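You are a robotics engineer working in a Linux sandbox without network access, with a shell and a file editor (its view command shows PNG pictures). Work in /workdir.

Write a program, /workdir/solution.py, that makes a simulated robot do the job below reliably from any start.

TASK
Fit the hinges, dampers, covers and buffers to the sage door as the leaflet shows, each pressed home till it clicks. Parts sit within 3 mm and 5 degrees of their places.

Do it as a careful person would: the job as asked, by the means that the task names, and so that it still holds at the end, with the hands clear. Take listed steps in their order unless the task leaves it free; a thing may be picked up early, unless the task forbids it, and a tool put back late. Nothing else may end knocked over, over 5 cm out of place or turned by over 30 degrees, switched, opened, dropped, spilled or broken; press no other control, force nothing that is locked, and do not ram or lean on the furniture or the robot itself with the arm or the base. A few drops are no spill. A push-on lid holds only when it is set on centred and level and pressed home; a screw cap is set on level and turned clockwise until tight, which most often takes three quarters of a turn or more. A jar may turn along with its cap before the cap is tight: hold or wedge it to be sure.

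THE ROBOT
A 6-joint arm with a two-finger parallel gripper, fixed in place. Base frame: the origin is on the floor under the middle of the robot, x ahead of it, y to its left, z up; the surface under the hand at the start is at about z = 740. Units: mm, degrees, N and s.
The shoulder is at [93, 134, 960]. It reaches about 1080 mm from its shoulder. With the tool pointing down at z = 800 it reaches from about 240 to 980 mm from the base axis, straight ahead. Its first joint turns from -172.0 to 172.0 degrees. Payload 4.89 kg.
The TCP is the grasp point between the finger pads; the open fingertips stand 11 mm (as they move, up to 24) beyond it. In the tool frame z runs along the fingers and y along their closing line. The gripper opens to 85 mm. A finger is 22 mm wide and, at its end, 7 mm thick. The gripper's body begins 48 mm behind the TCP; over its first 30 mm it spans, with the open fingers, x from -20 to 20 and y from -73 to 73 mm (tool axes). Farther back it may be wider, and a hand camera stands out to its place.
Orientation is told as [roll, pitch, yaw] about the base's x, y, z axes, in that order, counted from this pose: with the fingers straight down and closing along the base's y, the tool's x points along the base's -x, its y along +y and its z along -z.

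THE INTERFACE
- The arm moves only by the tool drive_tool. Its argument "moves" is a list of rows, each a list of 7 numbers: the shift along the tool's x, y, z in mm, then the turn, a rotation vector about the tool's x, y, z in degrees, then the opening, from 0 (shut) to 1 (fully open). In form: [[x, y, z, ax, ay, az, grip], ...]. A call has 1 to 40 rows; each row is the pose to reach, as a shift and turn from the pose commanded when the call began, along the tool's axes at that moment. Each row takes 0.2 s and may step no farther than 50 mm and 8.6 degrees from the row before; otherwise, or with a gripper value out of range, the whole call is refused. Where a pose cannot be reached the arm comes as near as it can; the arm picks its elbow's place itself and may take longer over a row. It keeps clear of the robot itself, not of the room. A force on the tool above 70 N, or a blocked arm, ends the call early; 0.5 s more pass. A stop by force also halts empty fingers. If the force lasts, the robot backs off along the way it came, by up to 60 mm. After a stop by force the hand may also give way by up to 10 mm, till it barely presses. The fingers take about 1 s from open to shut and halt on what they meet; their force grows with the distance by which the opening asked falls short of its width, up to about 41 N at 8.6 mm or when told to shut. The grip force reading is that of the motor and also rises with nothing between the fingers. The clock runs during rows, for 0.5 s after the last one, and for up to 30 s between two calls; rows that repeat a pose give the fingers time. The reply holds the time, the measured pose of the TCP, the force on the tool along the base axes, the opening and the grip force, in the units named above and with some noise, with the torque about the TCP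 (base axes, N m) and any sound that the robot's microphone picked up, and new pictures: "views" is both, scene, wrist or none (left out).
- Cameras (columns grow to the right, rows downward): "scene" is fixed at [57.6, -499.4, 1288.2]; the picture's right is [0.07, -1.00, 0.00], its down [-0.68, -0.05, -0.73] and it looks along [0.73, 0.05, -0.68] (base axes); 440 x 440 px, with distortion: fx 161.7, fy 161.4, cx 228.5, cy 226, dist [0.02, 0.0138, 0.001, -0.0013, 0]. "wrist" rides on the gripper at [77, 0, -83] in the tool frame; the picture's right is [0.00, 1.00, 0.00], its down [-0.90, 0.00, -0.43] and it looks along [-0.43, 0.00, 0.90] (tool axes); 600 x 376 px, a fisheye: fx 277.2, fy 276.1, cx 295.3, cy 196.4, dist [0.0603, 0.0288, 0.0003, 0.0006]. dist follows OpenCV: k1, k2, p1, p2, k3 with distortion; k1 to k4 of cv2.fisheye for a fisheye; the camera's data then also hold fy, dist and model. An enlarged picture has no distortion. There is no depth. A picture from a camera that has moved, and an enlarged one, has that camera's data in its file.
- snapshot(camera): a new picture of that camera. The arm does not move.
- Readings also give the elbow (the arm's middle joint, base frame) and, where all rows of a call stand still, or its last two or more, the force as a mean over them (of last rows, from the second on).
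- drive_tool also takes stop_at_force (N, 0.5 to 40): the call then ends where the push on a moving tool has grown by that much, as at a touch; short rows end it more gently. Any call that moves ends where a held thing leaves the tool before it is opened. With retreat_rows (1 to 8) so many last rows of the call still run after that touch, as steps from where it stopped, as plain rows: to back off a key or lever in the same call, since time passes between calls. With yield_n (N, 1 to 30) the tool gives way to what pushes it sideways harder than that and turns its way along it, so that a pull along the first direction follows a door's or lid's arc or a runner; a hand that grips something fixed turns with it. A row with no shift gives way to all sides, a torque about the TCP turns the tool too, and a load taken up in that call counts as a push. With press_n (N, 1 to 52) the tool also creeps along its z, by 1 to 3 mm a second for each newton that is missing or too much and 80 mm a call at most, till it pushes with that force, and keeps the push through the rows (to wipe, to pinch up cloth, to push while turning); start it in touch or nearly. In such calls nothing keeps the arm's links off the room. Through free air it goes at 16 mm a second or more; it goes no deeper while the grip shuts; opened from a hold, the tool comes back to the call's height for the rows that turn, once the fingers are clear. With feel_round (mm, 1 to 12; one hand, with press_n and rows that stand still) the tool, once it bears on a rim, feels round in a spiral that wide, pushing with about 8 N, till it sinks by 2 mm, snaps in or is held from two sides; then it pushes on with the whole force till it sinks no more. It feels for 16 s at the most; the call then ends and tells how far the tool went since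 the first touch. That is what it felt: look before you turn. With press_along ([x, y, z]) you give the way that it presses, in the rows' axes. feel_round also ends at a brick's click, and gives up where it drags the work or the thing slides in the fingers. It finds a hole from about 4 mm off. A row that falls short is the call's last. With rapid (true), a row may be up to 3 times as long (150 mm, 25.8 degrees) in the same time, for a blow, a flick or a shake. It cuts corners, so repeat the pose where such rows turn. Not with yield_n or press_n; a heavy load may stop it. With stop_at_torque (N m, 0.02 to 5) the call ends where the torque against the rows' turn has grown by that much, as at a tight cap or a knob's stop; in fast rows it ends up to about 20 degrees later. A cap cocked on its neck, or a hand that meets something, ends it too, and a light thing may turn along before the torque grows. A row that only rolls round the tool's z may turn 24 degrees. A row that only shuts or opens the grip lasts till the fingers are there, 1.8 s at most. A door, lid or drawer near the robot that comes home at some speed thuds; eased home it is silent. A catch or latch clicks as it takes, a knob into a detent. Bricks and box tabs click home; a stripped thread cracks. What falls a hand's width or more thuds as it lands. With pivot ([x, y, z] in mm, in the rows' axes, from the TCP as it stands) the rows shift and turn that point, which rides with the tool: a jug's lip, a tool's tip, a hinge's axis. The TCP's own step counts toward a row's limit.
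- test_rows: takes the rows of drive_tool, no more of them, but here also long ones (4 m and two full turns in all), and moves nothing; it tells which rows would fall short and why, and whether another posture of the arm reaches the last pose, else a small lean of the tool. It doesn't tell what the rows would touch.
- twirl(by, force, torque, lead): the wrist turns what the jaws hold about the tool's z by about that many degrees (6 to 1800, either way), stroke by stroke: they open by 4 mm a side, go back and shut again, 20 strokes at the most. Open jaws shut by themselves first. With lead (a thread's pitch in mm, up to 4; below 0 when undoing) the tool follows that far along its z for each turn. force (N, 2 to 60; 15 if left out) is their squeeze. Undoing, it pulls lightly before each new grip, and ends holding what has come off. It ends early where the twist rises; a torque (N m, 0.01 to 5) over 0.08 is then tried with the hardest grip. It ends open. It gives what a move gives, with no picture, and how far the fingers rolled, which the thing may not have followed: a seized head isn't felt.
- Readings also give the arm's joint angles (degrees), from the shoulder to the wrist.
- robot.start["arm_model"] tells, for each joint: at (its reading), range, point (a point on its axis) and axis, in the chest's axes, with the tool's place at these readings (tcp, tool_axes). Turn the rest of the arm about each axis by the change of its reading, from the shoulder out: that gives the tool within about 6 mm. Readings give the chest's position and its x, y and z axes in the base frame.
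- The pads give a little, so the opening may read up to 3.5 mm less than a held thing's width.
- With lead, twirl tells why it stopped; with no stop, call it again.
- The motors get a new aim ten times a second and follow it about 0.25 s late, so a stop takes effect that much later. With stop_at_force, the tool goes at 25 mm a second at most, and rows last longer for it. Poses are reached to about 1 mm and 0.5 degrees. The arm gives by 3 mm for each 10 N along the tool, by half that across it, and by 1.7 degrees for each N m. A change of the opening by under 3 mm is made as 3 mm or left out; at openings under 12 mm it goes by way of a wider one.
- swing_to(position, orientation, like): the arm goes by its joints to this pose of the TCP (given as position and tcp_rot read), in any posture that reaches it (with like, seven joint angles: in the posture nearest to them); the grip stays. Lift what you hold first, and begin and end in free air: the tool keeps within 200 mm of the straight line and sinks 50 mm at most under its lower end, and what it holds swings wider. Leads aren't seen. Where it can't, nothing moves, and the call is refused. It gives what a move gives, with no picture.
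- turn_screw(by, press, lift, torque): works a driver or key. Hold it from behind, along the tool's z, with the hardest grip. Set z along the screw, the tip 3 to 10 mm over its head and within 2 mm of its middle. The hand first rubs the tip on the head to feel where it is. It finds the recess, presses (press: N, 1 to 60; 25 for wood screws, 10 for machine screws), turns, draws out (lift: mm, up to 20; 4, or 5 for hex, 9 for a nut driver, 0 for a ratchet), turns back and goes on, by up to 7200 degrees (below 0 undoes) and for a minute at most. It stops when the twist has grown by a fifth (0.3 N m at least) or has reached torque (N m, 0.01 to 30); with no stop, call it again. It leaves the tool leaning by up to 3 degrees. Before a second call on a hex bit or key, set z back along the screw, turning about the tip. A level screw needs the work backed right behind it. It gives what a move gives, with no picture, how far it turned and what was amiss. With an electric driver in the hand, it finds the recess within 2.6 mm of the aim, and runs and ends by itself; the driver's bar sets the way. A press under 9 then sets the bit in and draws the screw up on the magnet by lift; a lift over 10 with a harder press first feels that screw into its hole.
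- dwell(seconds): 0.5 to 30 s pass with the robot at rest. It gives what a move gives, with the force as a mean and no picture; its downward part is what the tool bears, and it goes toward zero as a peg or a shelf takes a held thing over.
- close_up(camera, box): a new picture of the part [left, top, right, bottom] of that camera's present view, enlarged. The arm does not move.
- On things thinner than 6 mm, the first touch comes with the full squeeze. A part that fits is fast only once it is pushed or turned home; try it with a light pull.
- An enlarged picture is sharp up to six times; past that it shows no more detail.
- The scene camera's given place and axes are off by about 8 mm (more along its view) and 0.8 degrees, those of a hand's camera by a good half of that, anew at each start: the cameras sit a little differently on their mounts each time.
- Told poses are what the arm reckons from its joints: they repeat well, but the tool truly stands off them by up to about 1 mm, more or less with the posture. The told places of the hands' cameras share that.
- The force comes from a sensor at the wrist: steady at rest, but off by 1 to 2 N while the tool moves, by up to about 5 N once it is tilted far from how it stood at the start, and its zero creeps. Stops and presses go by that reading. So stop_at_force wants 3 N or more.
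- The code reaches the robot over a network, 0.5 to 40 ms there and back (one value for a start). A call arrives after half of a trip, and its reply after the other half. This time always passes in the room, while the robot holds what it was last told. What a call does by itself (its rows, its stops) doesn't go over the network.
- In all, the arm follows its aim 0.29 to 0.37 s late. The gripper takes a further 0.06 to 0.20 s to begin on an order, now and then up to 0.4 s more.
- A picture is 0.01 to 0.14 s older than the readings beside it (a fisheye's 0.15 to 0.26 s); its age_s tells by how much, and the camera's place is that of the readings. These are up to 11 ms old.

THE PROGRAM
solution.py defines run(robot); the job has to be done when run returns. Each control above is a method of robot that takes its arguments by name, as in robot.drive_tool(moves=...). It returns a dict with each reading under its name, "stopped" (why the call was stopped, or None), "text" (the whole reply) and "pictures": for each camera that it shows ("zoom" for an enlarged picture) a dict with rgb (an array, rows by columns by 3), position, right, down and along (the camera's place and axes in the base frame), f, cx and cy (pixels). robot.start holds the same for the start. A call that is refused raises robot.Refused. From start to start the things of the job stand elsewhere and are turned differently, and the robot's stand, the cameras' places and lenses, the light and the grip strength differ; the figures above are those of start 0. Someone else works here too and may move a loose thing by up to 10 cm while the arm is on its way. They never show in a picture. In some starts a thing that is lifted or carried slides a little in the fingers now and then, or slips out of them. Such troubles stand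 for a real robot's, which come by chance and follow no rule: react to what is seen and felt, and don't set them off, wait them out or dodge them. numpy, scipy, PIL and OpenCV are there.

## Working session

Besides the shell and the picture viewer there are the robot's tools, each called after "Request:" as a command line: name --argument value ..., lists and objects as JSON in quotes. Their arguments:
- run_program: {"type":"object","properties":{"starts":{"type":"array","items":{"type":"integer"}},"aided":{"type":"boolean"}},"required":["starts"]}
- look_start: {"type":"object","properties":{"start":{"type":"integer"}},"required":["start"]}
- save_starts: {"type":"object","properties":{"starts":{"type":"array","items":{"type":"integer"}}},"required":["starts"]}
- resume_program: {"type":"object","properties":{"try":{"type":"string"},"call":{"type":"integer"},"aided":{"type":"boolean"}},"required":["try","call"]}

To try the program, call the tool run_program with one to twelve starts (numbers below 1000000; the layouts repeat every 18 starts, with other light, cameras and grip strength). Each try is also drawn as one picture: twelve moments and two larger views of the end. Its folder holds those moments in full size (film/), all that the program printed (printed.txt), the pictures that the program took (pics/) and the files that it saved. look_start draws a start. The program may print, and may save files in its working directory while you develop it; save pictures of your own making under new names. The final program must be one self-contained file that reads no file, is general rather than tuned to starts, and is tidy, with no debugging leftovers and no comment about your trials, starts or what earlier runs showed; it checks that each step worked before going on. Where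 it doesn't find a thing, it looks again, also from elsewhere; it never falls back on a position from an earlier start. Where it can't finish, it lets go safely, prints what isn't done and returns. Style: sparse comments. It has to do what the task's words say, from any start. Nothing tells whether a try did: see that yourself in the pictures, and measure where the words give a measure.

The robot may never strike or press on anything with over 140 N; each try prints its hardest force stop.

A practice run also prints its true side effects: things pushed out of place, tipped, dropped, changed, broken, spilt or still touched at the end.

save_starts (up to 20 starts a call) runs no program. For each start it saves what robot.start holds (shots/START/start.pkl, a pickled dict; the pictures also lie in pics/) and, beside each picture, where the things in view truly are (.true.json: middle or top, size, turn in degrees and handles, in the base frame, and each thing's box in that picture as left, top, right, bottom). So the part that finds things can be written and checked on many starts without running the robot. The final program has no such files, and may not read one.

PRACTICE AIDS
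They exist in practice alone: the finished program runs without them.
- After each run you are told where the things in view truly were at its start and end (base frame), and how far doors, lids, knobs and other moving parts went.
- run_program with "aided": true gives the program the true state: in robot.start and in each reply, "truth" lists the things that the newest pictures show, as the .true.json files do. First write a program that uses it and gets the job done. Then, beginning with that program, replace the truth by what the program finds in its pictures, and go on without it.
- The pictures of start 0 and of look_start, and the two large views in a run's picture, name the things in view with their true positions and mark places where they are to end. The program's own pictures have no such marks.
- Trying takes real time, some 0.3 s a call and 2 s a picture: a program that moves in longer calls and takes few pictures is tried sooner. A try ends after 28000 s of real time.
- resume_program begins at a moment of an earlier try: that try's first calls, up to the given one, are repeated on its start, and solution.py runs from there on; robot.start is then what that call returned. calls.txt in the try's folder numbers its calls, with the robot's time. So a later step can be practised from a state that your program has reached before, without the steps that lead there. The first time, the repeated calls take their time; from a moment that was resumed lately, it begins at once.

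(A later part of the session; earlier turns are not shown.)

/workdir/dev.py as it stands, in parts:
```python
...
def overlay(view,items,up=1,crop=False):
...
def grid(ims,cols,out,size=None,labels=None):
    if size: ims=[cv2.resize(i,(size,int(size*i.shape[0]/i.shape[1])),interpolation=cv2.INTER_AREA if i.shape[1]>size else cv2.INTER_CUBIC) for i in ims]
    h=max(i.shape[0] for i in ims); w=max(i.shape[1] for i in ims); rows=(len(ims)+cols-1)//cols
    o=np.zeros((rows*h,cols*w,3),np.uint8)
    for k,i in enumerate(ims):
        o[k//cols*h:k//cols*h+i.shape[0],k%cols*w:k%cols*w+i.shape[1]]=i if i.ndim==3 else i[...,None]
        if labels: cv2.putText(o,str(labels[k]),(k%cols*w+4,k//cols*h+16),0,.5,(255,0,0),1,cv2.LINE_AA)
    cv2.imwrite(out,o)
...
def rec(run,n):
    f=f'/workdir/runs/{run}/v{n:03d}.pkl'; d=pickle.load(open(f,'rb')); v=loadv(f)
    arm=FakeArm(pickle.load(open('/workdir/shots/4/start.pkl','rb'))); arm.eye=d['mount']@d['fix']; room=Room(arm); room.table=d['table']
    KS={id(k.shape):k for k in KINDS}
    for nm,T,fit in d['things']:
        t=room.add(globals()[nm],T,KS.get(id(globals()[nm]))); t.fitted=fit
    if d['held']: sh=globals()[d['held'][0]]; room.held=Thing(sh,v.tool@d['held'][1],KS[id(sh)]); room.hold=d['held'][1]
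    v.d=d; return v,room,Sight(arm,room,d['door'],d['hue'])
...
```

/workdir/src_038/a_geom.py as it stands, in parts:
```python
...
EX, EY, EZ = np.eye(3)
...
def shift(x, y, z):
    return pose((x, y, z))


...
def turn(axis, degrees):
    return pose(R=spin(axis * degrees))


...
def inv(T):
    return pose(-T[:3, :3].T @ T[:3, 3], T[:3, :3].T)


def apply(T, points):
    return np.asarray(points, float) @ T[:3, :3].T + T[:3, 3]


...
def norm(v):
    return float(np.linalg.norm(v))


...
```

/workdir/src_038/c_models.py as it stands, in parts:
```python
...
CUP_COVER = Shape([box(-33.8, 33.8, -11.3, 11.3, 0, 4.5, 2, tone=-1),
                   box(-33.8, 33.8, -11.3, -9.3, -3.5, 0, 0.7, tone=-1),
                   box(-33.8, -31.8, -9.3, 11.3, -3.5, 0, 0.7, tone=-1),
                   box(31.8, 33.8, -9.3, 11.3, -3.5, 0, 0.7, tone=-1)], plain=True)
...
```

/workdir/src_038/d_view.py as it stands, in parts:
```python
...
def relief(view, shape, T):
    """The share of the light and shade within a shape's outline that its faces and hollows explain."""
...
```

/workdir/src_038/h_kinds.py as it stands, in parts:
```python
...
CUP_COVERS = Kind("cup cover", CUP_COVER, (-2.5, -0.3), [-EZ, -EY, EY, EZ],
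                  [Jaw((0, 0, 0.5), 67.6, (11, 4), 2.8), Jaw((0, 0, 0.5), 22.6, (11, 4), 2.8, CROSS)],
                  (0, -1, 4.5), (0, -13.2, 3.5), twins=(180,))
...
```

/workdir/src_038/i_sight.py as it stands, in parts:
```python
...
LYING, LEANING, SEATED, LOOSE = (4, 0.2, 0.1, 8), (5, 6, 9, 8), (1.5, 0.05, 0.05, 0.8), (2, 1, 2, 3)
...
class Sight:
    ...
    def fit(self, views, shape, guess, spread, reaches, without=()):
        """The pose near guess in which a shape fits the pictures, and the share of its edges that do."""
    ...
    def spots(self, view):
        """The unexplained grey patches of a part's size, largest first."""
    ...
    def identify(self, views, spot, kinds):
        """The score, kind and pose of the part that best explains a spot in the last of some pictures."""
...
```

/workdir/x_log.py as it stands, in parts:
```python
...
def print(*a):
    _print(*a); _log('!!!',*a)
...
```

```bash
cd /workdir && cat dev.py show.py /tmp/p6.py; grep -n -i "cup cover" runs/037_start403/log.txt | head -40; echo; grep -n -i "cup cover" runs/038_start415/log.txt | head -40; cat x_log.py
```

```text
import pickle,glob,json,time,sys,os
for _f in sorted(glob.glob('/workdir/src/*.py')): exec(compile(open(_f).read().replace('sure=sure, scale=scale)','sure=sure, scale=scale, uv=uv, found=found)'),_f,'exec'))
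np.set_printoptions(precision=2,suppress=True,linewidth=170)
def load(f,fix=None):
    o=pickle.load(open(f,'rb')); v=View(list(o['pictures'].values())[0],fix); v.o=o; return v
def loadpng(f,fix=None):
    d=json.load(open(f[:-4]+'.json')); d['rgb']=cv2.imread(f)[...,::-1].copy(); return View(d,fix)
def overlay(view,items,up=1,crop=False):
    im=cv2.resize(view.rgb[...,::-1],None,fx=up,fy=up,interpolation=cv2.INTER_CUBIC); allp=[]
    for shape,T,screens in items:
        m=match_edges(view,shape,T,0.6,screens)
        if m is None: continue
        allp.append(m['uv'])
        for uv,f,s in zip(m['uv'],m['found'],m['sure']):
            good=s>.3 and abs(f)<max(1.2,.3*m['scale'])
            cv2.circle(im,tuple(np.round(((uv+.5)*up-.5)*16).astype(int)),14,(0,255,0) if good else (0,0,255),-1,cv2.LINE_AA,4)
    if crop and allp:
        p=np.vstack(allp)*up; c=(p.min(0)+p.max(0))/2; h=int((p.max(0)-p.min(0)).max()/2+15)
        im=cv2.getRectSubPix(im,(2*h,2*h),tuple(map(float,c)))
    return im
def grid(ims,cols,out,size=None,labels=None):
    if size: ims=[cv2.resize(i,(size,int(size*i.shape[0]/i.shape[1])),interpolation=cv2.INTER_AREA if i.shape[1]>size else cv2.INTER_CUBIC) for i in ims]
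    h=max(i.shape[0] for i in ims); w=max(i.shape[1] for i in ims); rows=(len(ims)+cols-1)//cols
    o=np.zeros((rows*h,cols*w,3),np.uint8)
    for k,i in enumerate(ims):
        o[k//cols*h:k//cols*h+i.shape[0],k%cols*w:k%cols*w+i.shape[1]]=i if i.ndim==3 else i[...,None]
        if labels: cv2.putText(o,str(labels[k]),(k%cols*w+4,k//cols*h+16),0,.5,(255,0,0),1,cv2.LINE_AA)
    cv2.imwrite(out,o)
def loadv(f,fix=None):
    d=pickle.load(open(f,'rb')); t=d['told']
    v=View(dict(position=t[:3,3],right=t[:3,0],down=t[:3,1],along=t[:3,2],rgb=d['rgb'],f=d['f'][0],fy=d['f'][1],cx=d['centre'][0],cy=d['centre'][1]),d['fix'] if fix is None else fix)
    v.tool=d['tool']; v.mount=d['mount']; v.width=d['width']; v.fix=d['fix'] if fix is None else fix
    v.hand=(finger_shape(d['width']),inv(d['mount']@v.fix)); return v
RUNS={s:f'/workdir/runs/016_start{s}' if s in (0,1,2,3,4,5,6,8) else f'/workdir/runs/017_start{s}' for s in range(18)}
def data(s):
    d=pickle.load(open(RUNS[s]+'/door.pkl','rb')); fs=sorted(glob.glob(RUNS[s]+'/v*.pkl')); n=len(fs)-len(d['log'])
    d['first']=loadv(fs[n-5],d['fix']); d['views']=[(tag,loadv(f),t) for (tag,t),f in zip(d['log'],fs[n:])]
    return d
class FakeArm:
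    def __init__(s,start):
        s.kin=Kinematics(start); s.side=1
def room_of(s,known=True):
    d=data(s); arm=FakeArm(pickle.load(open('/workdir/shots/4/start.pkl','rb'))); room=Room(arm); room.add(JIG,d['door']); room.table=d['door'][2,3]-46
    for o in d['seen'] if known else []:
        if o['name']=='hinge rest': room.add(REST,flat(*o['centre'][:2],room.table,o['yaw']))
        if o['name']=='hinge leaflet': room.add(LEAFLET,flat(*o['centre'][:2],room.table,o['yaw']))
    return d,arm,room
TRUE={'press-in hinge':HINGES,'cup cover':CUP_COVERS,'hinge damper':DAMPERS,'arm cover':ARM_COVERS,'door buffer':BUFFERS}
def rec(run,n):
    f=f'/workdir/runs/{run}/v{n:03d}.pkl'; d=pickle.load(open(f,'rb')); v=loadv(f)
    arm=FakeArm(pickle.load(open('/workdir/shots/4/start.pkl','rb'))); arm.eye=d['mount']@d['fix']; room=Room(arm); room.table=d['table']
    KS={id(k.shape):k for k in KINDS}
    for nm,T,fit in d['things']:
        t=room.add(globals()[nm],T,KS.get(id(globals()[nm]))); t.fitted=fit
    if d['held']: sh=globals()[d['held'][0]]; room.held=Thing(sh,v.tool@d['held'][1],KS[id(sh)]); room.hold=d['held'][1]
    v.d=d; return v,room,Sight(arm,room,d['door'],d['hue'])
def nearest(v,room):
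    return min([t for t in room.things if t.kind],key=lambda t:norm(v.project(t.middle)[0]-v.size/2)+1e4*(apply(inv(v.pose),t.middle)[2]<0))
# show.py out run:n run:n ...   (raw + believed things)
exec(open('/workdir/dev.py').read())
ims=[];lab=[]
for a in sys.argv[3:]:
    run,n=a.split(':'); v,room,S=rec(run,int(n))
    items=[(t.shape,inv(v.pose)@t.pose,S.screens(v,t.middle,[t])) for t in room.things if t.kind and apply(inv(v.pose),t.middle)[2]>0]
    if room.held: items.append((room.held.shape,inv(v.pose)@room.held.pose,[v.hand]))
    ims.append(v.rgb[::-1,::-1,::-1] if sys.argv[2]=='raw' else overlay(v,items)[::-1,::-1]); lab.append(a)
grid(ims,min(4,len(ims)),f'view/{sys.argv[1]}.png',size=480,labels=lab)
exec(open('/workdir/dev.py').read())
def two(run,a,b):
    va,_,_=rec(run,a); v,room,S=rec(run,b); return [va,v],room,S
vs,room,S=two('035_start303',175,176); D=inv(vs[-1].d['door'])
for sp in S.spots(vs[-1]):
    r=S.identify(vs,sp,[BUFFERS]); print(r[0],r[1] and (apply(D@r[2],BUFFER.middle),-r[2][2,:3]))
23:[ 149.5 c55 v25]   identify [469.5 -28.8 -38. ] 1310 31 -0.86 -> (1.06, 'cup cover', array([465.4, -25. , -43.9]), array([-0., -0.,  1.])) 12.6s
27:[ 172.1 c63 v29]   identify [ 252.3 -318.   -38. ] 1187 33 -0.72 -> (1.36, 'cup cover', array([ 250.5, -313.4,  -42.2]), array([ 0.,  0., -1.])) 4.4s
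33:[ 188.1 c71 v33] stock {'hinge': 2, 'cup cover': 2, 'damper': 2, 'arm cover': 2, 'buffer': 2}
63:[ 280.9 c122 v39] ===== left cup cover
64:[ 280.9 c122 v39] pick fit cup cover [ 250.5 -313.4  -42. ] cost 27 w 67.6 open 84 lean 0/0 [ 0.    0.   14.63]
79:[ 312.8 c141 v41] ===== right cup cover
80:[ 312.8 c141 v41] pick turn cup cover [465.4 -25.  -42. ] cost 89 w 67.6 open 84 lean 40/50 [  0.     8.85 -17.05]
88:[ 341.8 c156 v42] pick turn cup cover [0.  0.  5.1] cost 89 w 67.6 open 84 lean 40/50 [ 0.   12.15 16.57]
95:[ 369.3 c170 v43] pick fit cup cover [ 0.  0. -2.] cost 27 w 67.6 open 84 lean 0/0 [ 0.    0.   14.63]
114:[ 406.8 c193 v45] !!! right cup cover: the cup cover didn't find its seat
118:[ 421.6 c204 v47]   identify [7.4 1.5 2. ] 1388 34 -0.82 -> (1.56, 'cup cover', array([ 1. ,  1.2, -2.2]), array([ 0., -0.,  1.])) 1.7s
119:[ 421.6 c204 v47] pick turn cup cover [ 1.   1.2 -2.2] cost 92 w 67.6 open 84 lean 40/50 [  0.     8.85 -17.05]
126:[ 436.7 c212 v48] !!! right cup cover: stopped in row 7: the held thing left the tool; the commanded pose is now the measured one
129:[ 447.2 c222 v52]   identify [  6.7 -47.    2. ] 1388 36 -0.93 -> (0.98, 'cup cover', array([  0.6, -46.9,  -2. ]), array([ 0., -0.,  1.])) 4.5s
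131:[ 447.2 c222 v52] pick turn cup cover [  0.6 -46.9  -2. ] cost 91 w 67.6 open 84 lean 50/40 [  0.   -12.15 -15.57]
139:[ 480.9 c237 v53] pick turn cup cover [0.  0.  5.1] cost 96 w 67.6 open 84 lean 50/40 [ 0.   -8.85 18.05]
142:[ 485.2 c239 v54] !!! right cup cover: the cup cover isn't where it was
144:[ 492.3 c244 v56]   identify [-5.   4.2  2. ] 1444 34 -0.95 -> (1.53, 'cup cover', array([ 0.7,  5.8, -2.2]), array([-0.,  0.,  1.])) 1.6s
146:[ 492.3 c244 v56] pick turn cup cover [ 0.7  5.8 -2.2] cost 117 w 67.6 open 84 lean 40/50 [  0.     8.85 -17.05]
152:[ 519.3 c257 v57] pick turn cup cover [0.  0.  5.1] cost 110 w 67.6 open 84 lean 30/60 [ 0.    9.69 16.49]
159:[ 546.4 c271 v58] pick fit cup cover [ 0.  0. -2.] cost 27 w 67.6 open 84 lean 0/0 [ 0.    0.   14.63]

7:[  44.3 c33 v14]   identify [254.1  68.  -38. ] 1311 34 -1.19 -> (1.19, 'cup cover', array([249.1,  70.4, -42.1]), array([ 0.,  0., -1.])) 3.3s
15:[  79.0 c49 v22]   identify [441.3 164.9 -38. ] 1335 33 -1.03 -> (0.98, 'cup cover', array([439.7, 169.6, -43.4]), array([ 0.  , -0.03,  1.  ])) 2.9s
27:[ 119.1 c65 v30] stock {'hinge': 2, 'cup cover': 2, 'damper': 2, 'arm cover': 2, 'buffer': 2}
62:[ 244.6 c128 v37] ===== left cup cover
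63:[ 244.6 c128 v37] pick turn cup cover [249.1  70.4 -42. ] cost 49 w 22.6 open 43 lean 0/0 [ 0.   0.  21.6]
71:[ 275.4 c143 v38] pick fit cup cover [-0. -0. -2.] cost 27 w 67.6 open 84 lean 0/0 [ 0.    0.   14.63]
86:[ 310.8 c163 v40] ===== right cup cover
87:[ 310.8 c163 v40] pick turn cup cover [439.7 169.6 -41.7] cost 116 w 67.6 open 84 lean 22/70 [  0.    -5.95 -15.83]
91:[ 315.1 c165 v41] pick turn cup cover [437.9 170.2 -41.7] cost 101 w 67.6 open 84 lean 22/70 [  0.     5.95 -15.83]
98:[ 344.6 c180 v42] pick turn cup cover [ -0.  -82.   11.1] cost 94 w 67.6 open 84 lean 40/50 [ 0.   12.15 16.57]
103:[ 374.3 c194 v43] pick fit cup cover [-0. -0. -2.] cost 27 w 67.6 open 84 lean 0/0 [ 0.    0.   14.63]
118:[ 405.9 c215 v46] !!! right cup cover: the cup cover left its seat
122:[ 456.9 c226 v51]   identify perch [110.6  75.5   8. ] 0 24 -0.5 -> (1.44, 'cup cover', array([110.9,  70.8,   6.7]), array([ 0.  , -0.23,  0.97])) 3.2s
126:[ 456.9 c226 v51] pick turn cup cover [110.9  70.8   6.7] cost 60 w 67.6 open 84 lean 27/50 [  0.    10.21 -11.67]
132:[ 506.2 c242 v52] pick turn cup cover [-0.  -0.   5.1] cost 90 w 67.6 open 84 lean 40/50 [ 0.   12.15 16.57]
139:[ 534.3 c256 v53] pick fit cup cover [-0. -0. -2.] cost 42 w 67.6 open 84 lean 0/0 [ 0.    0.   14.63]


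# ---- dev logging (not part of the solution)
import pickle, os, time, traceback
np.set_printoptions(precision=2,suppress=True,linewidth=200)
_D=dict(n=0,calls=0,job=None,arm=None)
def _log(*a):
    arm=_D['arm']
    with open('log.txt','a') as f: _print(f"[{arm.reply['t']:6.1f} c{_D['calls']} v{_D['n']-1}]",*a,file=f)
_print=print
def print(*a):
    _print(*a); _log('!!!',*a)
def _patch(cls,name):
    def deco(f):
        old=getattr(cls,name); setattr(cls,name,lambda self,*a,**k:f(old,self,*a,**k))
    return deco
def _dp(p):
    return apply(inv(_D['door']),p).round(1) if 'door' in _D else p
@_patch(Arm,'take')
def _(old,self,reply):
    _D['arm']=self; old(self,reply)
@_patch(Arm,'drive')
def _(old,self,poses,opening=None,**o):
    _D['calls']+=1; r=old(self,poses,opening,**o); t=self.reply['text']
    if opening==0: _D['shut']=self.width
    heard=t.partition('heard:')[2].split('\n')[0]
    if heard: _log('   heard',heard)
    if self.stopped and not ('stop_at_force' in o and 'as much as was asked' in self.stopped): _log('   STOP',self.stopped[:220],self.force)
    return r
@_patch(Arm,'picture')
def _(old,arm,*a,**k):
    _D['calls']+=1; v=old(arm,*a,**k)
    room=_D.get('room')
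    pickle.dump(dict(told=v.told,rgb=v.rgb,f=v.f,centre=v.centre,tool=v.tool,width=arm.width,mount=arm.mount,fix=arm.fix,truth=None,
        door=_D.get('door'),hue=_D.get('hue'),table=room.table,things=[(_NAMES[id(t.shape)],t.pose,t.fitted) for t in room.things],held=room.held and (_NAMES[id(room.held.shape)],room.hold)),open(f"v{_D['n']:03d}.pkl",'wb')); _D['n']+=1
    return v
_NAMES={id(v):k for k,v in list(globals().items()) if isinstance(v,Shape)}
@_patch(Room,'__init__')
def _(old,self,arm):
    old(self,arm); _D['room']=self
@_patch(Scout,'__init__')
def _(old,self,*a):
    old(self,*a); _D['door']=self.door; _D['hue']=self.sight.hue; _log('door',twist(self.door),'fix',twist(self.arm.fix))
@_patch(Scout,'survey')
def _(old,self,b):
    _log('survey',b); old(self,b); _log('stock',{k.name:len(self.room.parts(k)) for k in KINDS})
@_patch(Scout,'inspect')
def _(old,self,p):
    _log('inspect',_dp(p)); old(self,p)
@_patch(Sight,'fixture')
def _(old,self,views,shape,*a):
    T,s=old(self,views,shape,*a); _log('fixture',_NAMES[id(shape)],_dp(T[:3,3]),round(s,2)); return T,s
@_patch(Sight,'identify')
def _(old,self,view,spot,kinds):
    t0=time.process_time(); r=old(self,view,spot,kinds)
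    _log('  identify'+' perch'*bool(spot.under),_dp(spot.point),int(spot.area),int(spot.radius),round(float(spot.light),2),'->',r[1] and (round(float(r[0]),2),r[1].name,_dp(apply(r[2],r[1].shape.middle)),-r[2][2,:3]),f'{time.process_time()-t0:.1f}s'); return r
@_patch(Sight,'fit')
def _(old,self,views,shape,guess,spread,reaches,without=()):
    T,s=old(self,views,shape,guess,spread,reaches,without)
    if without and shape is not LEAFLET:
        M=guess@shift(*shape.middle); _log('  fit',_NAMES[id(shape)],twist(inv(M)@T@shift(*shape.middle)),round(s,2))
    return T,s
@_patch(Hand,'pick')
def _(old,self,part,plan):
    _log('pick',plan.purpose,part.kind.name,_dp(part.middle),f'cost {plan.cost:.0f} w {plan.width:.1f} open {plan.opening:.0f} lean {angle((part.pose@plan.grip)[:3,2],-EZ):.0f}/{angle((plan.goal@plan.grip)[:3,2],-EZ):.0f}',plan.grip[:3,3])
    
    try: r=old(self,part,plan)
    except Trouble: _log('  grip',_D.get('shut')); raise
    _log('  picked',r,'width',self.arm.width,self.arm.reply['gripper_force'],r and twist(self.room.hold@plan.grip)); return r
@_patch(Hand,'touch')
def _(old,self,goal,beyond,force):
    r=old(self,goal,beyond,force); _log('  touch',round(r,2),'lat',(inv(_D['door'])[:3,:3]@(self.arm.tool[:3,3]-goal[:3,3]))[:2],bool(self.arm.stopped)); _D['goal']=goal; return r
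@_patch(Hand,'push')
def _(old,self,force,rows=None):
    old(self,force,rows); _log('  push',force,inv(_D['door'])[:3,:3]@(self.arm.tool[:3,3]-_D['goal'][:3,3]),'F',self.arm.force,'w',self.arm.width)
@_patch(Hand,'regard')
def _(old,self,view):
    G=self.room.hold; pads=shift(0,0,fingertip(self.width)-5); down=-view.tool[2,:3]
    x,s=align([(view,self.room.held.shape,[view.hand])],lambda x:[inv(self.arm.eye)@pads@nudge(x)@inv(pads)@G],np.hypot(self.doubt, np.r_[4 * down, 0, 3, 0]),(5,)+CLOSING)
    y,s2=align([(view,self.room.held.shape,[view.hand])],lambda x:[inv(self.arm.eye)@pads@nudge(x)@inv(pads)@G],self.doubt,CLOSING)
    _log('  in hand',y,round(s2,2),'free',x,round(s,2)); old(self,view); _log('  took',twist(inv(pads)@self.room.hold@inv(G)@pads))
@_patch(Hand,'set_down')
def _(old,self,goal,place):
    _log('set down',_dp(goal[:3,3])); return old(self,goal,place)
@_patch(Sight,'back_to_front')
def _(old,self,view,T):
    r=old(self,view,T)
    if r: print('back to front')
    return r
@_patch(Job,'fit')
def _(old,self,kind,side):
    _log('=====',SIDES[side],kind.name); return old(self,kind,side)
```

```bash
cd /workdir && cat src/k_scout.py src/l_hand.py; grep -n "def relief" -A22 src/d_view.py
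```

```text
# ---------------------------------------------------------------- keeping stock

BEHIND = Shape([box(-400, 400, 190, 600, -DOOR_HEIGHT, 230, gap=999)])
SURVEY = [(0, -20), (430, 130), (430, -150), (0, -230), (-430, -150), (-430, 130)]


class Scout:
    """Looks about, and keeps the room's list of things true."""

    def __init__(self, arm, room):
        self.arm, self.room = arm, room
        self.inspected = []
        room.table = TABLE + 200
        door, first = find_door(arm, room)
        room.table = TABLE
        door = shift(0, 0, TABLE + DOOR_HEIGHT - door[2, 3]) @ door
        jig, self.rest, self.leaflet = room.add(JIG, door), None, room.add(BEHIND, door)
        self.door = calibrate(arm, room, feel_door(arm, room, door), first)
        room.table = self.door[2, 3] - DOOR_HEIGHT
        jig.move(self.door)
        self.sight = Sight(arm, room, self.door, table_hue(first))

    def look(self, point, distance, radius, bearing=0, elevations=(62, 52, 45)):
        """A picture round a point, or None if there is no place to take it from."""
        ahead = heading(point) + bearing
        there = self.room.look_at(point, distance, ahead + np.array([0, 25, -25, 50, -50, 80, -80]), elevations, 11,
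                                  cost=lambda azimuth: abs(azimuth - ahead))
        return self.arm.picture(ring(point, radius)) if there else None

    def complete(self):
        return all(len(self.room.parts(kind)) >= 2 for kind in KINDS)

    def find_leaflet(self):
        """Swaps the space that is kept free behind the door for the leaflet's true place."""
        guesses = [self.door @ flat(0, 320, -DOOR_HEIGHT, a) for a in range(-39, 40, 3)]
        for bearing in (0, 20, -20):
            azimuth = heading(self.door[:3, 1]) + bearing
            if not self.room.look_at(apply(self.door, [0, 200, 0]), 450, [azimuth], [55, 45], 8):
                continue
            view = self.arm.picture(ring(apply(self.door, [0, 250, 50]), 330))
            T, share = self.sight.fixture(view, LEAFLET, guesses, 170, [self.leaflet])
            if share > 0.38:
                self.room.things.remove(self.leaflet)
                self.leaflet = self.room.add(LEAFLET, T, doubt=4)
                return

    def find_rest(self, views):
        point = max((self.sight.wood(view) for view in views), key=lambda patch: patch[0])[1]
        for bearing in () if point is None else (0, 40, -40):
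            view = self.look(point, 330, 170, bearing)
            if view:
                guesses = [flat(*point[:2], self.room.table, a) for a in range(0, 360, 4)]
                T, share = self.sight.fixture(view, REST, guesses, 70)
                if share > 0.42:
                    self.rest = self.room.add(REST, T)
                    return

    def survey(self, bearing):
        points = apply(self.door, [(x, y, -DOOR_HEIGHT) for x, y in SURVEY])
        views = [self.look(point, 400, 240, bearing, (70, 60, 50, 45)) for point in points]
        views = [view for view in views if view]
        if views and not self.rest:
            self.find_rest(views)
        if self.leaflet.shape is BEHIND:
            self.find_leaflet()
        self.gather(views)
        self.search_hinges(self.door[:3, 3], np.inf)

    def gather(self, views):
        """Looks closely at the likeliest spots in some pictures, until all parts are known."""
        def rank(spot):
            x, y, _ = np.abs(apply(inv(self.door), spot.point))
            return x > 580 or y > 335, not spot.whole, spot.area < 90

        visited = []
        for spot in sorted((spot for view in views for spot in self.sight.spots(view)), key=rank):
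            known = any(t.distances(spot.point[None])[0] < 12 for t in self.room.things if t.kind)
            if not self.complete() and not known and all(norm(spot.point - point) > 30 for point in visited):
                visited.append(spot.point)
                self.inspect(spot.point)

    def inspect(self, point):
        """Takes stock of the parts at a point from two sides, and from a third if something stays unexplained."""
        def unexplained(view):
            return [s for s in self.sight.spots(view) if s.area > 60 and norm(s.point - point) < 50 + s.radius]

        earlier = sum(norm(point - other) < 25 for other in self.inspected)
        self.inspected.append(point)
        views = []
        for bearing in np.roll((0, 65, -65), -earlier):
            view = self.look(point, 220, 80, bearing)
            if not view:
                continue
            views = views[-1:] + [view] if unexplained(view) else [view] + views[-1:]
            found = self.take_stock(views) if len(views) > 1 else []
            left = unexplained(views[-1])
            if not left or self.complete() or any(part.distances(point[None])[0] < 25 for part in found):
                return
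            point = left[0].point

    def take_stock(self, views):
        """Adds the parts that close pictures newly show, and returns them."""
        found, tried = [], []
        while True:
            spots = [s for s in self.sight.spots(views[-1]) if s.whole and all(norm(s.point - p) > 4 for p in tried)]
            if not spots:
                return found
            tried.append(spots[0].point)
            kinds = [kind for kind in KINDS if sum(t.fitted for t in self.room.parts(kind)) < 2]
            _, kind, T = self.sight.identify(views, spots[0], kinds)
            found += self.admit(kind, T)

    def admit(self, kind, T, under=None):
        """Adds a part that was made out at T, if it has room there. Returns a list of it."""
        if not kind:
            return []
        T = shift(0, 0, max(0, self.room.table - apply(T, kind.shape.corners)[:, 2].min())) @ T
        middle = apply(T, kind.shape.middle)[None]
        others = [t for t in self.room.things if t is not under and t is not self.leaflet]
        if any(t.distances(middle)[0] < (2 if t.kind else -5) for t in others):
            return []
        return [self.room.add(kind.shape, T, kind)]

    def search_hinges(self, point, reach):
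        """Looks for missing parts on top of the fitted hinges near a point."""
        for hinge in self.room.parts(HINGES):
            missing = [kind for kind in (CUP_COVERS, DAMPERS, ARM_COVERS) if len(self.room.parts(kind)) < 2]
            if hinge.fitted and norm(hinge.middle[:2] - point[:2]) < reach and missing:
                views = [view for view in (self.look(hinge.middle, 220, 70, bearing) for bearing in (-45, 20)) if view]
                spots = self.sight.perches(views[-1], hinge) if views else ()
                matches = [self.sight.identify(views, spot, missing) for spot in spots]
                for _, kind, T in sorted(matches, key=lambda match: -match[0]):
                    if self.admit(kind, T, hinge):
                        break

    def restock(self, kind):
        """Follows up the parts that were lost from sight, and searches until there is a loose one of a kind."""
        leads, self.room.leads = self.room.leads, []
        for point in leads:
            self.inspect(point)
            self.search_hinges(point, 100)
            for bearing in (0, 60):
                view = None if self.complete() else self.look(point, 340, 190, bearing)
                if view:
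                    self.gather([view])
        for bearing in (0, 35, -35):
            if leads and not bearing and not self.complete() or all(part.fitted for part in self.room.parts(kind)):
                self.survey(bearing)


# ---------------------------------------------------------------- handling parts

# a part this high over its seat is ready to snap in; one above STUCK bears on a rim
READY, STUCK = 1.8, 3.2
SPIRAL = np.array([0.53 * np.sqrt(s) * np.array([np.cos(3.7 * np.sqrt(s)), np.sin(3.7 * np.sqrt(s))])
                   for s in range(1, 43)]).reshape(-1, 6, 2)


class Hand:
    """Picks parts up, sets them down and presses them home."""

    def __init__(self, arm, room, sight, planner):
        self.arm, self.room, self.sight, self.planner = arm, room, sight, planner
        self.source, self.width, self.doubt = None, 0, None

    def holds(self):
        return max(0.8, self.width - 3.8) < self.arm.width < self.width + 2.5

    def rise(self, by):
        self.arm.follow(self.arm.line(shift(0, 0, by) @ self.arm.aim, 20))

    def lower(self, goal):
        """Goes level to over goal, and straight down to it."""
        arm = self.arm
        arm.follow(arm.line(shift(0, 0, arm.aim[2, 3] - goal[2, 3]) @ goal, 20))
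        if not arm.follow(arm.line(goal, 5), stop_at_force=8) and not arm.follow(arm.line(goal, 2), stop_at_force=8):
            raise Trouble("something is in the way")

    def touch(self, goal, beyond, force):
        """Goes gently down to goal and beyond, till the tool bears on something. Returns its height over goal."""
        arm = self.arm
        for _ in range(3):
            before = arm.tool[2, 3]
            free = arm.follow(arm.line(shift(0, 0, -beyond) @ goal, 2), stop_at_force=force)
            if free or arm.tool[2, 3] < goal[2, 3] + 2 or arm.tool[2, 3] > before - 0.7:
                break
        return arm.tool[2, 3] - goal[2, 3]

    def push(self, force, rows=None):
        self.arm.drive(rows or [self.arm.aim] * 5, press_n=force, press_along=[float(v) for v in -self.arm.aim[2, :3]])

    def feel_floor(self, part, plan):
        """How much higher than reckoned the surface under a part is, or None if the fingers can't tell."""
        arm, goal = self.arm, part.pose @ plan.grip
        tips = hand_balls(arm.width)[hand_balls(arm.width)[:, 3] == 0, :3]
        down = shift(0, 0, self.room.ground(part.middle) - apply(goal, tips)[:, 2].min()) @ goal
        if not self.room.lies_flat(part) or self.planner.leeway(shift(0, 0, GAP) @ down, [arm.width], part) < 0:
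            return None
        error = self.touch(down, 4.5, 3) - 0.2
        if error > 2.5:
            raise Trouble("something is under the fingers")
        return error if arm.stopped else None

    def pick(self, part, plan):
        """Takes a part up. False if the picture from just above it calls for a new plan."""
        arm, room = self.arm, self.room
        planned = part.pose @ plan.grip
        room.travel(shift(0, 0, 38) @ planned, plan.opening)
        view = arm.picture(part.corners, 20)
        if not self.sight.refit(view, part):
            room.lose(part)
            raise Trouble(f"the {part.kind.name} isn't where it was")
        change = twist(inv(planned) @ part.pose @ plan.grip)
        if norm(change[:3]) > 3 or norm(change[3:]) > 6:
            return False
        try:
            self.lower(shift(0, 0, 5) @ part.pose @ plan.grip)
            error = self.feel_floor(part, plan)
        except Trouble:
            room.lose(part)
            raise
        if error is not None:
            part.move(self.sight.fit([view], part.shape, shift(0, 0, error) @ part.pose, LYING, CLOSING[1:], [part])[0])
        arm.follow(arm.line(part.pose @ plan.grip, 2))
        arm.follow([arm.aim], 0)
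        self.source, self.width = arm.tool, min(plan.width, arm.width) if plan.purpose == "free" else plan.width
        if not self.holds():
            arm.follow([arm.aim], plan.opening)
            room.lose(part)
            raise Trouble(f"the fingers missed the {part.kind.name}")
        # the jaws centre and square the part, and leave it as it lay in their own plane
        pads = shift(0, 0, fingertip(plan.width) - 5)
        off = twist(inv(arm.tool @ pads) @ part.pose @ plan.grip @ pads) * [1, 0, 1, 0, 1, 0]
        room.things.remove(part)
        room.held, room.hold = part, pads @ nudge(off) @ inv(plan.grip @ pads)
        self.doubt = [1.5, 0.8, 1.5 if error is None else 0.3, 0.6, 1.5, 1]
        self.rise(30)
        self.check_hold()
        return True

    def check_hold(self):
        if not self.holds():
            raise Trouble(f"the {self.room.held.kind.name} slipped out")

    def let_go(self):
        """Opens the fingers and lifts them clear. Returns the part, which is then in the room's list again."""
        arm, room, part = self.arm, self.room, self.room.held
        part.move(arm.tool @ room.hold)
        room.things.append(part)
        room.held = None
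        arm.follow([arm.aim], self.width + RELEASE)
        self.rise(40)
        return part

    def set_down(self, goal, place):
        """Sets the held part down at place, with the tool at goal."""
        self.room.travel(shift(0, 0, 30) @ goal)
        self.check_hold()
        self.lower(shift(0, 0, 8) @ goal)
        self.touch(goal, 8, 3)
        self.let_go().move(place)

    def back_off(self):
        """Leaves the hand empty and in free air."""
        arm, room, part = self.arm, self.room, self.room.held
        if not part:
            return self.rise(30)
        if self.holds():
            try:
                self.rise(30)
                self.set_down(self.source, part.pose)
            except Trouble:
                while self.holds() and arm.tool[2, 3] > room.table and not arm.stopped:
                    self.touch(shift(0, 0, -40) @ arm.tool, 0, 4)
        if room.held:
            self.let_go()
        room.lose(part)

    def hover(self, goal, depth):
        """Goes to where the camera sees both the held part and its seat."""
        arm, room = self.arm, self.room
        for back, rise in product((30, 15, 0), depth + np.array([24, 30, 36, 16])):
            T = pose(rise * EZ - back * goal[:3, 0] * [1, 1, 0]) @ goal
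            q = arm.kin.solve(T, arm.side, 0.7)
            if q is not None and room.clearance(q, room.balls(arm.width)) > 8:
                break
        else:
            raise Trouble("no room over the seat")
        # parts are carried over the door, not over the gap behind it
        door = self.sight.door
        behind = apply(inv(door), T[:3, 3])[1]
        via = pose(15 * EZ - behind * door[:3, 1]) @ T
        q = arm.kin.solve(via, arm.side, 0.7)
        if behind > 0 and q is not None and room.clearance(q, room.balls(arm.width)) > 8:
            room.travel(via)
        room.travel(T)

    def regard(self, view):
        """Corrects the held part's place in the fingers from a picture."""
        room = self.room
        pads = shift(0, 0, fingertip(self.width) - 5)

        def hold(x):
            return pads @ nudge(x) @ inv(pads) @ room.hold

        def fit(doubt, reaches):
            jobs = [(view, room.held.shape, [view.hand])]
            return align(jobs, lambda x: [inv(self.arm.eye) @ hold(x)], doubt, reaches)

        # either it is where it was gripped, or it has slid down
        down = -view.tool[2, :3]
        x, share = fit(self.doubt, CLOSING)
        slid, slid_share = fit(np.hypot(self.doubt, np.r_[4 * down, 0, 3, 0]), (5,) + CLOSING)
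        if slid[:3] @ down > 1.2 and slid_share > share - 0.03 or slid_share > share + 0.15:
            x, share = slid, slid_share
        if share < (0.7 if room.held.kind in COVERS else 0.45):
            raise Trouble(f"the {room.held.kind.name} has shifted in the fingers")
        room.hold = hold(x)

    def settle(self, goal):
        """Feels round under a light push. True once the held part has sunk into its seat, or is hemmed in by it."""
        arm, k, hemmed = self.arm, 0, 0
        centre, height = goal[:2, 3], arm.tool[2, 3] - goal[2, 3]

        def slide(offsets):
            self.push(6, [pose([*(centre + xy), arm.aim[2, 3]], goal[:3, :3]) for xy in offsets])
            self.check_hold()
            return arm.tool[2, 3] - goal[2, 3]

        if height <= READY:
            return True
        while height > READY and hemmed < 2 and k < (len(SPIRAL) if height > STUCK else 2):
            now = slide(SPIRAL[k])
            hemmed = hemmed + 1 if norm(centre + SPIRAL[k][-1] - arm.tool[:2, 3]) > 1.4 else 0
            k += 1
            if now < max(height - 0.8, READY):
                centre, height, k, hemmed = arm.tool[:2, 3], now, 0, 0
        return slide(np.zeros((3, 2))) <= STUCK or hemmed == 2

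    def press_home(self, forces, clicks):
        """Pushes ever harder till the count of clicks grows, then eases off."""
        for force in forces:
            if self.arm.clicks == clicks:
                self.push(force)
        self.push(2)

    def bring_home(self, goal, depth):
        """Lowers the held part into its seat and pushes on it. False if it slips out on the way."""
        arm, kind, clicks = self.arm, self.room.held.kind, self.arm.clicks
        try:
            self.lower(shift(0, 0, depth + 4) @ goal)
            self.check_hold()
            self.touch(goal, 2, 4)
            self.check_hold()
            if arm.clicks == clicks and not self.settle(goal):
                raise Trouble(f"the {kind.name} didn't find its seat")
        except Trouble:
            if self.holds():
                raise
            return False
        # a hinge is held by its arm, and would tip under a push from there
        self.press_home(() if kind is HINGES else (16, 23, 29), clicks)
        return True

    def insert(self, mark, seat):
        """Fits the held part at seat, a pose in the frame of mark. Returns it once it has clicked home."""
        arm, room, part = self.arm, self.room, self.room.held
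        depth = -part.shape.corners[:, 2].min()
        self.hover(mark.pose @ seat @ inv(room.hold), depth)
        self.check_hold()
        view = arm.picture(np.vstack([apply(arm.tool @ room.hold, part.shape.corners), mark.corners]), 16)
        if part.kind is CUP_COVERS and self.sight.back_to_front(view, view.tool @ room.hold):
            part.twins = []
            return self.set_down(self.source, part.pose @ turn(EZ, 180))
        self.regard(view)
        self.sight.locate(view, mark)
        home, clicks = mark.pose @ seat, arm.clicks
        held = self.bring_home(home @ inv(room.hold), depth)
        self.let_go().move(shift(0, 0, 1.3) @ home)
        if arm.clicks == clicks:
            T, share = self.sight.fit([arm.picture(part.corners, 20)], part.shape, part.pose, LOOSE, CLOSING, [part])
            off = twist(inv(home) @ T)
            if share < (0.4 if held else 0.7) or norm(off[:2]) > 3 or off[2] > 4.5 or norm(off[3:]) > 8:
                room.lose(part)
                raise Trouble(f"the {part.kind.name} " + ("left its seat" if held else "slipped out"))
            part.move(T)
            self.press(part, home)
        part.move(home)
        part.fitted = True
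        return part

    def press(self, part, seat):
        """Presses a part home with the shut fingertips."""
        arm, clicks = self.arm, self.arm.clicks
        for lean, yaw in product((0, 8, -8, 16, -16), (0, 180, 90, -90)):
            goal = (seat @ shift(*part.kind.spot) @ turn(EZ, yaw) @ GRIP @ turn(EY, lean)
                    @ shift(11 * np.sign(lean), 0, -fingertip(0)))
            if self.planner.leeway(goal, [0], part) >= 0:
                break
        else:
            raise Trouble(f"no way to press the {part.kind.name}")
        self.room.travel(shift(0, 0, 30) @ goal, 0)
        self.lower(shift(0, 0, 7) @ goal)
        if self.touch(goal, 2, 5) < 5.5:
            self.press_home((27, 35, 45), clicks)
        self.rise(35)
        if arm.clicks == clicks:
            self.room.lose(part)
            raise Trouble(f"the {part.kind.name} didn't click")


173:def relief(view, shape, T):
174-    """The share of the light and shade within a shape's outline that its faces and hollows explain."""
175-    eye = apply(inv(T), view.pose[:3, 3])
176-    rim = 2 * max(1, round(0.55 * view.f[0] / norm(eye))) + 1
177-    inner = cv2.erode(view.silhouette(shape, inv(view.pose) @ T).astype(np.uint8), np.ones((rim, rim))) > 0
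178-    uv = np.argwhere(inner & ~view.silhouette(*view.hand, 3))[:, ::-1]
179-    uv = uv[::1 + len(uv) // 3000]
180-    rays = view.rays(uv) @ T[:3, :3]
181-    points = eye + rays * (norm(eye) - 40)
182-    for _ in range(30):
183-        points += rays * np.minimum(shape.gaps(points), 20)[:, None]
184-    hit = shape.gaps(points) < 0.1
185-    if hit.sum() < 100:
186-        return 0.0
187-    points, uv = points[hit], uv[hit]
188-    normals = unit(np.array([shape.gaps(points + e) - shape.gaps(points - e) for e in 0.15 * np.eye(3)]).T)
189-    light = view.tones(0.8)[uv[:, 1], uv[:, 0], 0]
190-    table = np.c_[np.minimum(light, np.percentile(light, 97)), normals @ T[2, :3],
191-                  shape.gaps(points + 0.8 * normals), shape.gaps(points + 2.5 * normals)]
192-    u = (uv - uv.mean(0)) / 50
193-    trend = np.c_[np.ones(len(u)), u, u ** 2, u.prod(1)]
194-    table -= trend @ np.linalg.lstsq(trend, table, rcond=None)[0]
195-    return 1 - (nnls(table[:, 1:], table[:, 0])[1] / (norm(table[:, 0]) + 1e-9)) ** 2
```

```bash
cd /workdir && export OMP_NUM_THREADS=1 && cat > /tmp/q1.py <<'E'
exec(open('/workdir/dev.py').read())
def two(run,a,b):
    va,_,_=rec(run,a); v,room,S=rec(run,b); return [va,v],room,S
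ims=[];lab=[]
for run,a,b in (('037_start403',24,25),('038_start415',21,22)):
    vs,room,S=two(run,a,b); D=inv(vs[-1].d['door'])
    for order in (vs,vs[::-1]):
      for sp in S.spots(order[-1])[:1]:
        r=S.identify(order,sp,[CUP_COVERS]); print(run,r[0],r[1] and (apply(D@r[2],CUP_COVER.middle),-r[2][2,:3]))
        if not r[1]: continue
        T=r[2]; M=shift(*CUP_COVER.middle)
        for ax in (None,EX,EY,EZ):
            F=T if ax is None else T@M@turn(ax,180)@inv(M)
            for dz in (0,1.5):
              for sp_ in (LYING,LEANING):
                size = norm(np.ptp(CUP_COVER.corners, axis=0)) / 2
                G,s=S.fit(order,CUP_COVER,shift(0,0,dz)@F,sp_,[1 + size / 14, 1 + size / 20, 2, 1.5, 1, 1])
                print('   ',ax,dz,sp_,round(s,2),[round(relief(v,CUP_COVER,G),2) for v in order],apply(D@G,CUP_COVER.middle),-G[2,:3])
    for v in vs:
        ims.append(overlay(v,[(CUP_COVER,inv(v.pose)@T,[v.hand])],2,True)); lab.append(run)
        ims.append(cv2.convertScaleAbs(v.rgb[...,::-1],alpha=2.0)); lab.append(run)
grid(ims,4,'view/q1.png',size=420,labels=lab)
E
python3 /tmp/q1.py; sed -n 20,24p runs/037_start403/log.txt; sed -n 13,16p runs/038_start415/log.txt
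```

```text
037_start403 1.0582553158345667 (array([465.4 , -25.03, -43.91]), array([-0., -0.,  1.]))
    None 0 (4, 0.2, 0.1, 8) 1.0 [0.02, 0.04] [465.4  -24.96 -44.09] [-0. -0.  1.]
    None 0 (5, 6, 9, 8) 1.0 [0.02, 0.04] [465.37 -24.69 -44.69] [-0.    0.01  1.  ]
    None 1.5 (4, 0.2, 0.1, 8) 0.62 [0.14, 0.04] [465.66 -25.4  -42.47] [-0. -0.  1.]
    None 1.5 (5, 6, 9, 8) 1.0 [0.02, 0.04] [465.37 -24.69 -44.69] [-0.    0.01  1.  ]
    [1. 0. 0.] 0 (4, 0.2, 0.1, 8) 0.94 [0.31, 0.04] [465.32 -24.57 -43.84] [-0.  0. -1.]
    [1. 0. 0.] 0 (5, 6, 9, 8) 0.95 [0.3, 0.04] [465.33 -24.61 -43.74] [-0.  0. -1.]
    [1. 0. 0.] 1.5 (4, 0.2, 0.1, 8) 0.89 [0.22, 0.04] [465.56 -25.04 -42.54] [-0.  0. -1.]
    [1. 0. 0.] 1.5 (5, 6, 9, 8) 0.95 [0.3, 0.04] [465.33 -24.61 -43.73] [-0.  0. -1.]
    [0. 1. 0.] 0 (4, 0.2, 0.1, 8) 0.9 [0.12, 0.05] [465.33 -24.56 -43.83] [ 0. -0. -1.]
    [0. 1. 0.] 0 (5, 6, 9, 8) 0.89 [0.02, 0.01] [465.55 -25.   -44.61] [-0.    0.36 -0.93]
    [0. 1. 0.] 1.5 (4, 0.2, 0.1, 8) 0.95 [0.02, 0.04] [465.48 -25.1  -42.54] [ 0. -0. -1.]
    [0. 1. 0.] 1.5 (5, 6, 9, 8) 0.89 [0.02, 0.01] [465.55 -25.   -44.59] [-0.    0.36 -0.93]
    [0. 0. 1.] 0 (4, 0.2, 0.1, 8) 0.82 [0.38, 0.1] [465.56 -24.89 -43.91] [0. 0. 1.]
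    [0. 0. 1.] 0 (5, 6, 9, 8) 0.77 [0.04, 0.07] [465.61 -24.48 -45.07] [-0.   -0.11  0.99]
    [0. 0. 1.] 1.5 (4, 0.2, 0.1, 8) 0.67 [0.07, 0.12] [465.92 -25.24 -42.4 ] [0. 0. 1.]
    [0. 0. 1.] 1.5 (5, 6, 9, 8) 0.77 [0.04, 0.07] [465.61 -24.48 -45.06] [-0.   -0.11  0.99]
037_start403 1.0597349628211736 (array([465.4 , -25.03, -43.91]), array([-0., -0.,  1.]))
    None 0 (4, 0.2, 0.1, 8) 1.0 [0.04, 0.02] [465.4  -24.96 -44.09] [-0. -0.  1.]
    None 0 (5, 6, 9, 8) 1.0 [0.04, 0.02] [465.37 -24.69 -44.69] [-0.    0.01  1.  ]
    None 1.5 (4, 0.2, 0.1, 8) 0.62 [0.04, 0.13] [465.66 -25.4  -42.47] [-0. -0.  1.]
    None 1.5 (5, 6, 9, 8) 1.0 [0.04, 0.02] [465.37 -24.69 -44.69] [-0.    0.01  1.  ]
    [1. 0. 0.] 0 (4, 0.2, 0.1, 8) 0.94 [0.04, 0.31] [465.32 -24.57 -43.84] [-0.  0. -1.]
    [1. 0. 0.] 0 (5, 6, 9, 8) 0.95 [0.04, 0.3] [465.33 -24.61 -43.74] [-0.  0. -1.]
    [1. 0. 0.] 1.5 (4, 0.2, 0.1, 8) 0.89 [0.04, 0.22] [465.56 -25.04 -42.54] [-0.  0. -1.]
    [1. 0. 0.] 1.5 (5, 6, 9, 8) 0.95 [0.04, 0.3] [465.33 -24.61 -43.73] [-0.  0. -1.]
    [0. 1. 0.] 0 (4, 0.2, 0.1, 8) 0.9 [0.05, 0.11] [465.33 -24.56 -43.84] [ 0. -0. -1.]
    [0. 1. 0.] 0 (5, 6, 9, 8) 0.89 [0.01, 0.02] [465.55 -25.   -44.6 ] [-0.    0.36 -0.93]
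    [0. 1. 0.] 1.5 (4, 0.2, 0.1, 8) 0.96 [0.05, 0.02] [465.48 -25.1  -42.55] [ 0. -0. -1.]
    [0. 1. 0.] 1.5 (5, 6, 9, 8) 0.89 [0.01, 0.02] [465.55 -25.   -44.59] [-0.    0.36 -0.93]
    [0. 0. 1.] 0 (4, 0.2, 0.1, 8) 0.82 [0.09, 0.38] [465.56 -24.89 -43.91] [0. 0. 1.]
    [0. 0. 1.] 0 (5, 6, 9, 8) 0.77 [0.07, 0.04] [465.61 -24.47 -45.08] [-0.   -0.11  0.99]
    [0. 0. 1.] 1.5 (4, 0.2, 0.1, 8) 0.67 [0.12, 0.07] [465.92 -25.24 -42.4 ] [0. 0. 1.]
    [0. 0. 1.] 1.5 (5, 6, 9, 8) 0.77 [0.07, 0.04] [465.61 -24.48 -45.06] [-0.   -0.11  0.99]
038_start415 0.9780701754385965 (array([439.66, 169.61, -43.41]), array([ 0.  , -0.03,  1.  ]))
    None 0 (4, 0.2, 0.1, 8) 0.98 [0.0, 0.02] [439.67 169.6  -43.4 ] [ 0.   -0.03  1.  ]
    None 0 (5, 6, 9, 8) 0.98 [0.0, 0.02] [439.66 169.62 -43.43] [-0.   -0.03  1.  ]
    None 1.5 (4, 0.2, 0.1, 8) 0.73 [0.0, 0.01] [439.76 169.11 -42.09] [ 0.   -0.03  1.  ]
    None 1.5 (5, 6, 9, 8) 0.98 [0.0, 0.02] [439.66 169.61 -43.42] [ 0.   -0.03  1.  ]
    [1. 0. 0.] 0 (4, 0.2, 0.1, 8) 1.0 [0.06, 0.54] [439.3  170.12 -43.44] [ 0.    0.03 -1.  ]
    [1. 0. 0.] 0 (5, 6, 9, 8) 1.0 [0.04, 0.53] [439.3  170.17 -43.54] [-0.    0.01 -1.  ]
    [1. 0. 0.] 1.5 (4, 0.2, 0.1, 8) 0.72 [0.04, 0.42] [439.38 169.53 -42.03] [ 0.    0.03 -1.  ]
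    [1. 0. 0.] 1.5 (5, 6, 9, 8) 1.0 [0.04, 0.53] [439.3  170.17 -43.53] [-0.    0.01 -1.  ]
    [0. 1. 0.] 0 (4, 0.2, 0.1, 8) 0.84 [0.07, 0.28] [439.33 170.09 -43.38] [ 0.   -0.03 -1.  ]
    [0. 1. 0.] 0 (5, 6, 9, 8) 0.86 [0.0, 0.05] [439.7  169.76 -43.2 ] [-0.    0.33 -0.94]
    [0. 1. 0.] 1.5 (4, 0.2, 0.1, 8) 0.65 [0.07, 0.1] [439.38 169.55 -42.03] [-0.   -0.03 -1.  ]
    [0. 1. 0.] 1.5 (5, 6, 9, 8) 0.86 [0.0, 0.05] [439.7  169.76 -43.19] [-0.    0.33 -0.94]
    [0. 0. 1.] 0 (4, 0.2, 0.1, 8) 0.73 [0.0, 0.41] [439.48 169.68 -43.5 ] [-0.    0.03  1.  ]
    [0. 0. 1.] 0 (5, 6, 9, 8) 0.74 [0.01, 0.05] [439.45 169.93 -44.63] [-0.   -0.31  0.95]
    [0. 0. 1.] 1.5 (4, 0.2, 0.1, 8) 0.63 [0.0, 0.01] [438.49 169.31 -41.81] [-0.    0.03  1.  ]
    [0. 0. 1.] 1.5 (5, 6, 9, 8) 0.74 [0.01, 0.05] [439.45 169.93 -44.62] [-0.   -0.31  0.95]
038_start415 0.9750418014072434 (array([439.66, 169.61, -43.41]), array([ 0.  , -0.03,  1.  ]))
    None 0 (4, 0.2, 0.1, 8) 0.98 [0.02, 0.0] [439.67 169.6  -43.4 ] [ 0.   -0.03  1.  ]
    None 0 (5, 6, 9, 8) 0.98 [0.02, 0.0] [439.66 169.62 -43.43] [-0.   -0.03  1.  ]
    None 1.5 (4, 0.2, 0.1, 8) 0.73 [0.01, 0.0] [439.76 169.11 -42.09] [ 0.   -0.03  1.  ]
    None 1.5 (5, 6, 9, 8) 0.98 [0.02, 0.0] [439.66 169.61 -43.42] [ 0.   -0.03  1.  ]
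    [1. 0. 0.] 0 (4, 0.2, 0.1, 8) 1.0 [0.54, 0.06] [439.3  170.12 -43.44] [ 0.    0.03 -1.  ]
    [1. 0. 0.] 0 (5, 6, 9, 8) 1.0 [0.53, 0.04] [439.3  170.17 -43.54] [-0.    0.01 -1.  ]
    [1. 0. 0.] 1.5 (4, 0.2, 0.1, 8) 0.72 [0.42, 0.04] [439.38 169.53 -42.03] [ 0.    0.03 -1.  ]
    [1. 0. 0.] 1.5 (5, 6, 9, 8) 1.0 [0.53, 0.04] [439.3  170.17 -43.53] [-0.    0.01 -1.  ]
    [0. 1. 0.] 0 (4, 0.2, 0.1, 8) 0.84 [0.28, 0.07] [439.33 170.09 -43.38] [ 0.   -0.03 -1.  ]
    [0. 1. 0.] 0 (5, 6, 9, 8) 0.86 [0.09, 0.0] [439.7  169.76 -43.2 ] [-0.    0.33 -0.94]
    [0. 1. 0.] 1.5 (4, 0.2, 0.1, 8) 0.65 [0.1, 0.07] [439.38 169.55 -42.03] [-0.   -0.03 -1.  ]
    [0. 1. 0.] 1.5 (5, 6, 9, 8) 0.86 [0.05, 0.0] [439.7  169.76 -43.19] [-0.    0.33 -0.94]
    [0. 0. 1.] 0 (4, 0.2, 0.1, 8) 0.73 [0.41, 0.0] [439.48 169.68 -43.5 ] [-0.    0.03  1.  ]
    [0. 0. 1.] 0 (5, 6, 9, 8) 0.74 [0.05, 0.01] [439.45 169.93 -44.63] [-0.   -0.31  0.95]
    [0. 0. 1.] 1.5 (4, 0.2, 0.1, 8) 0.63 [0.01, 0.0] [438.48 169.31 -41.81] [-0.    0.03  1.  ]
    [0. 0. 1.] 1.5 (5, 6, 9, 8) 0.74 [0.05, 0.01] [439.45 169.93 -44.62] [-0.   -0.31  0.95]
[ 102.0 c49 v22]   identify [-152.3 -163.6  -38. ] 134 8 0.22 -> (0.92, 'buffer', array([-151.5, -162.3,  -39.8]), array([ 1., -0.,  0.])) 0.7s
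[ 123.8 c51 v23]   identify [ -58.7 -142.7  -38. ] 291 17 0.04 -> None 20.4s
[ 123.8 c51 v23] inspect [463.5 -26.  -38. ]
[ 149.5 c55 v25]   identify [469.5 -28.8 -38. ] 1310 31 -0.86 -> (1.06, 'cup cover', array([465.4, -25. , -43.9]), array([-0., -0.,  1.])) 12.6s
[ 149.5 c55 v25] inspect [ 295.2 -169.4  -38. ]
[  67.9 c45 v20]   identify [-213.1   91.1  -29. ] 122 8 -0.26 -> (0.89, 'buffer', array([-216. ,   92.7,  -37.8]), array([ 0.89, -0.12,  0.45])) 5.5s
[  67.9 c45 v20] inspect [438.7 166.4 -38. ]
[  79.0 c49 v22]   identify [441.3 164.9 -38. ] 1335 33 -1.03 -> (0.98, 'cup cover', array([439.7, 169.6, -43.4]), array([ 0.  , -0.03,  1.  ])) 2.9s
[  79.0 c49 v22] inspect [363.1  40.7 -38. ]
```

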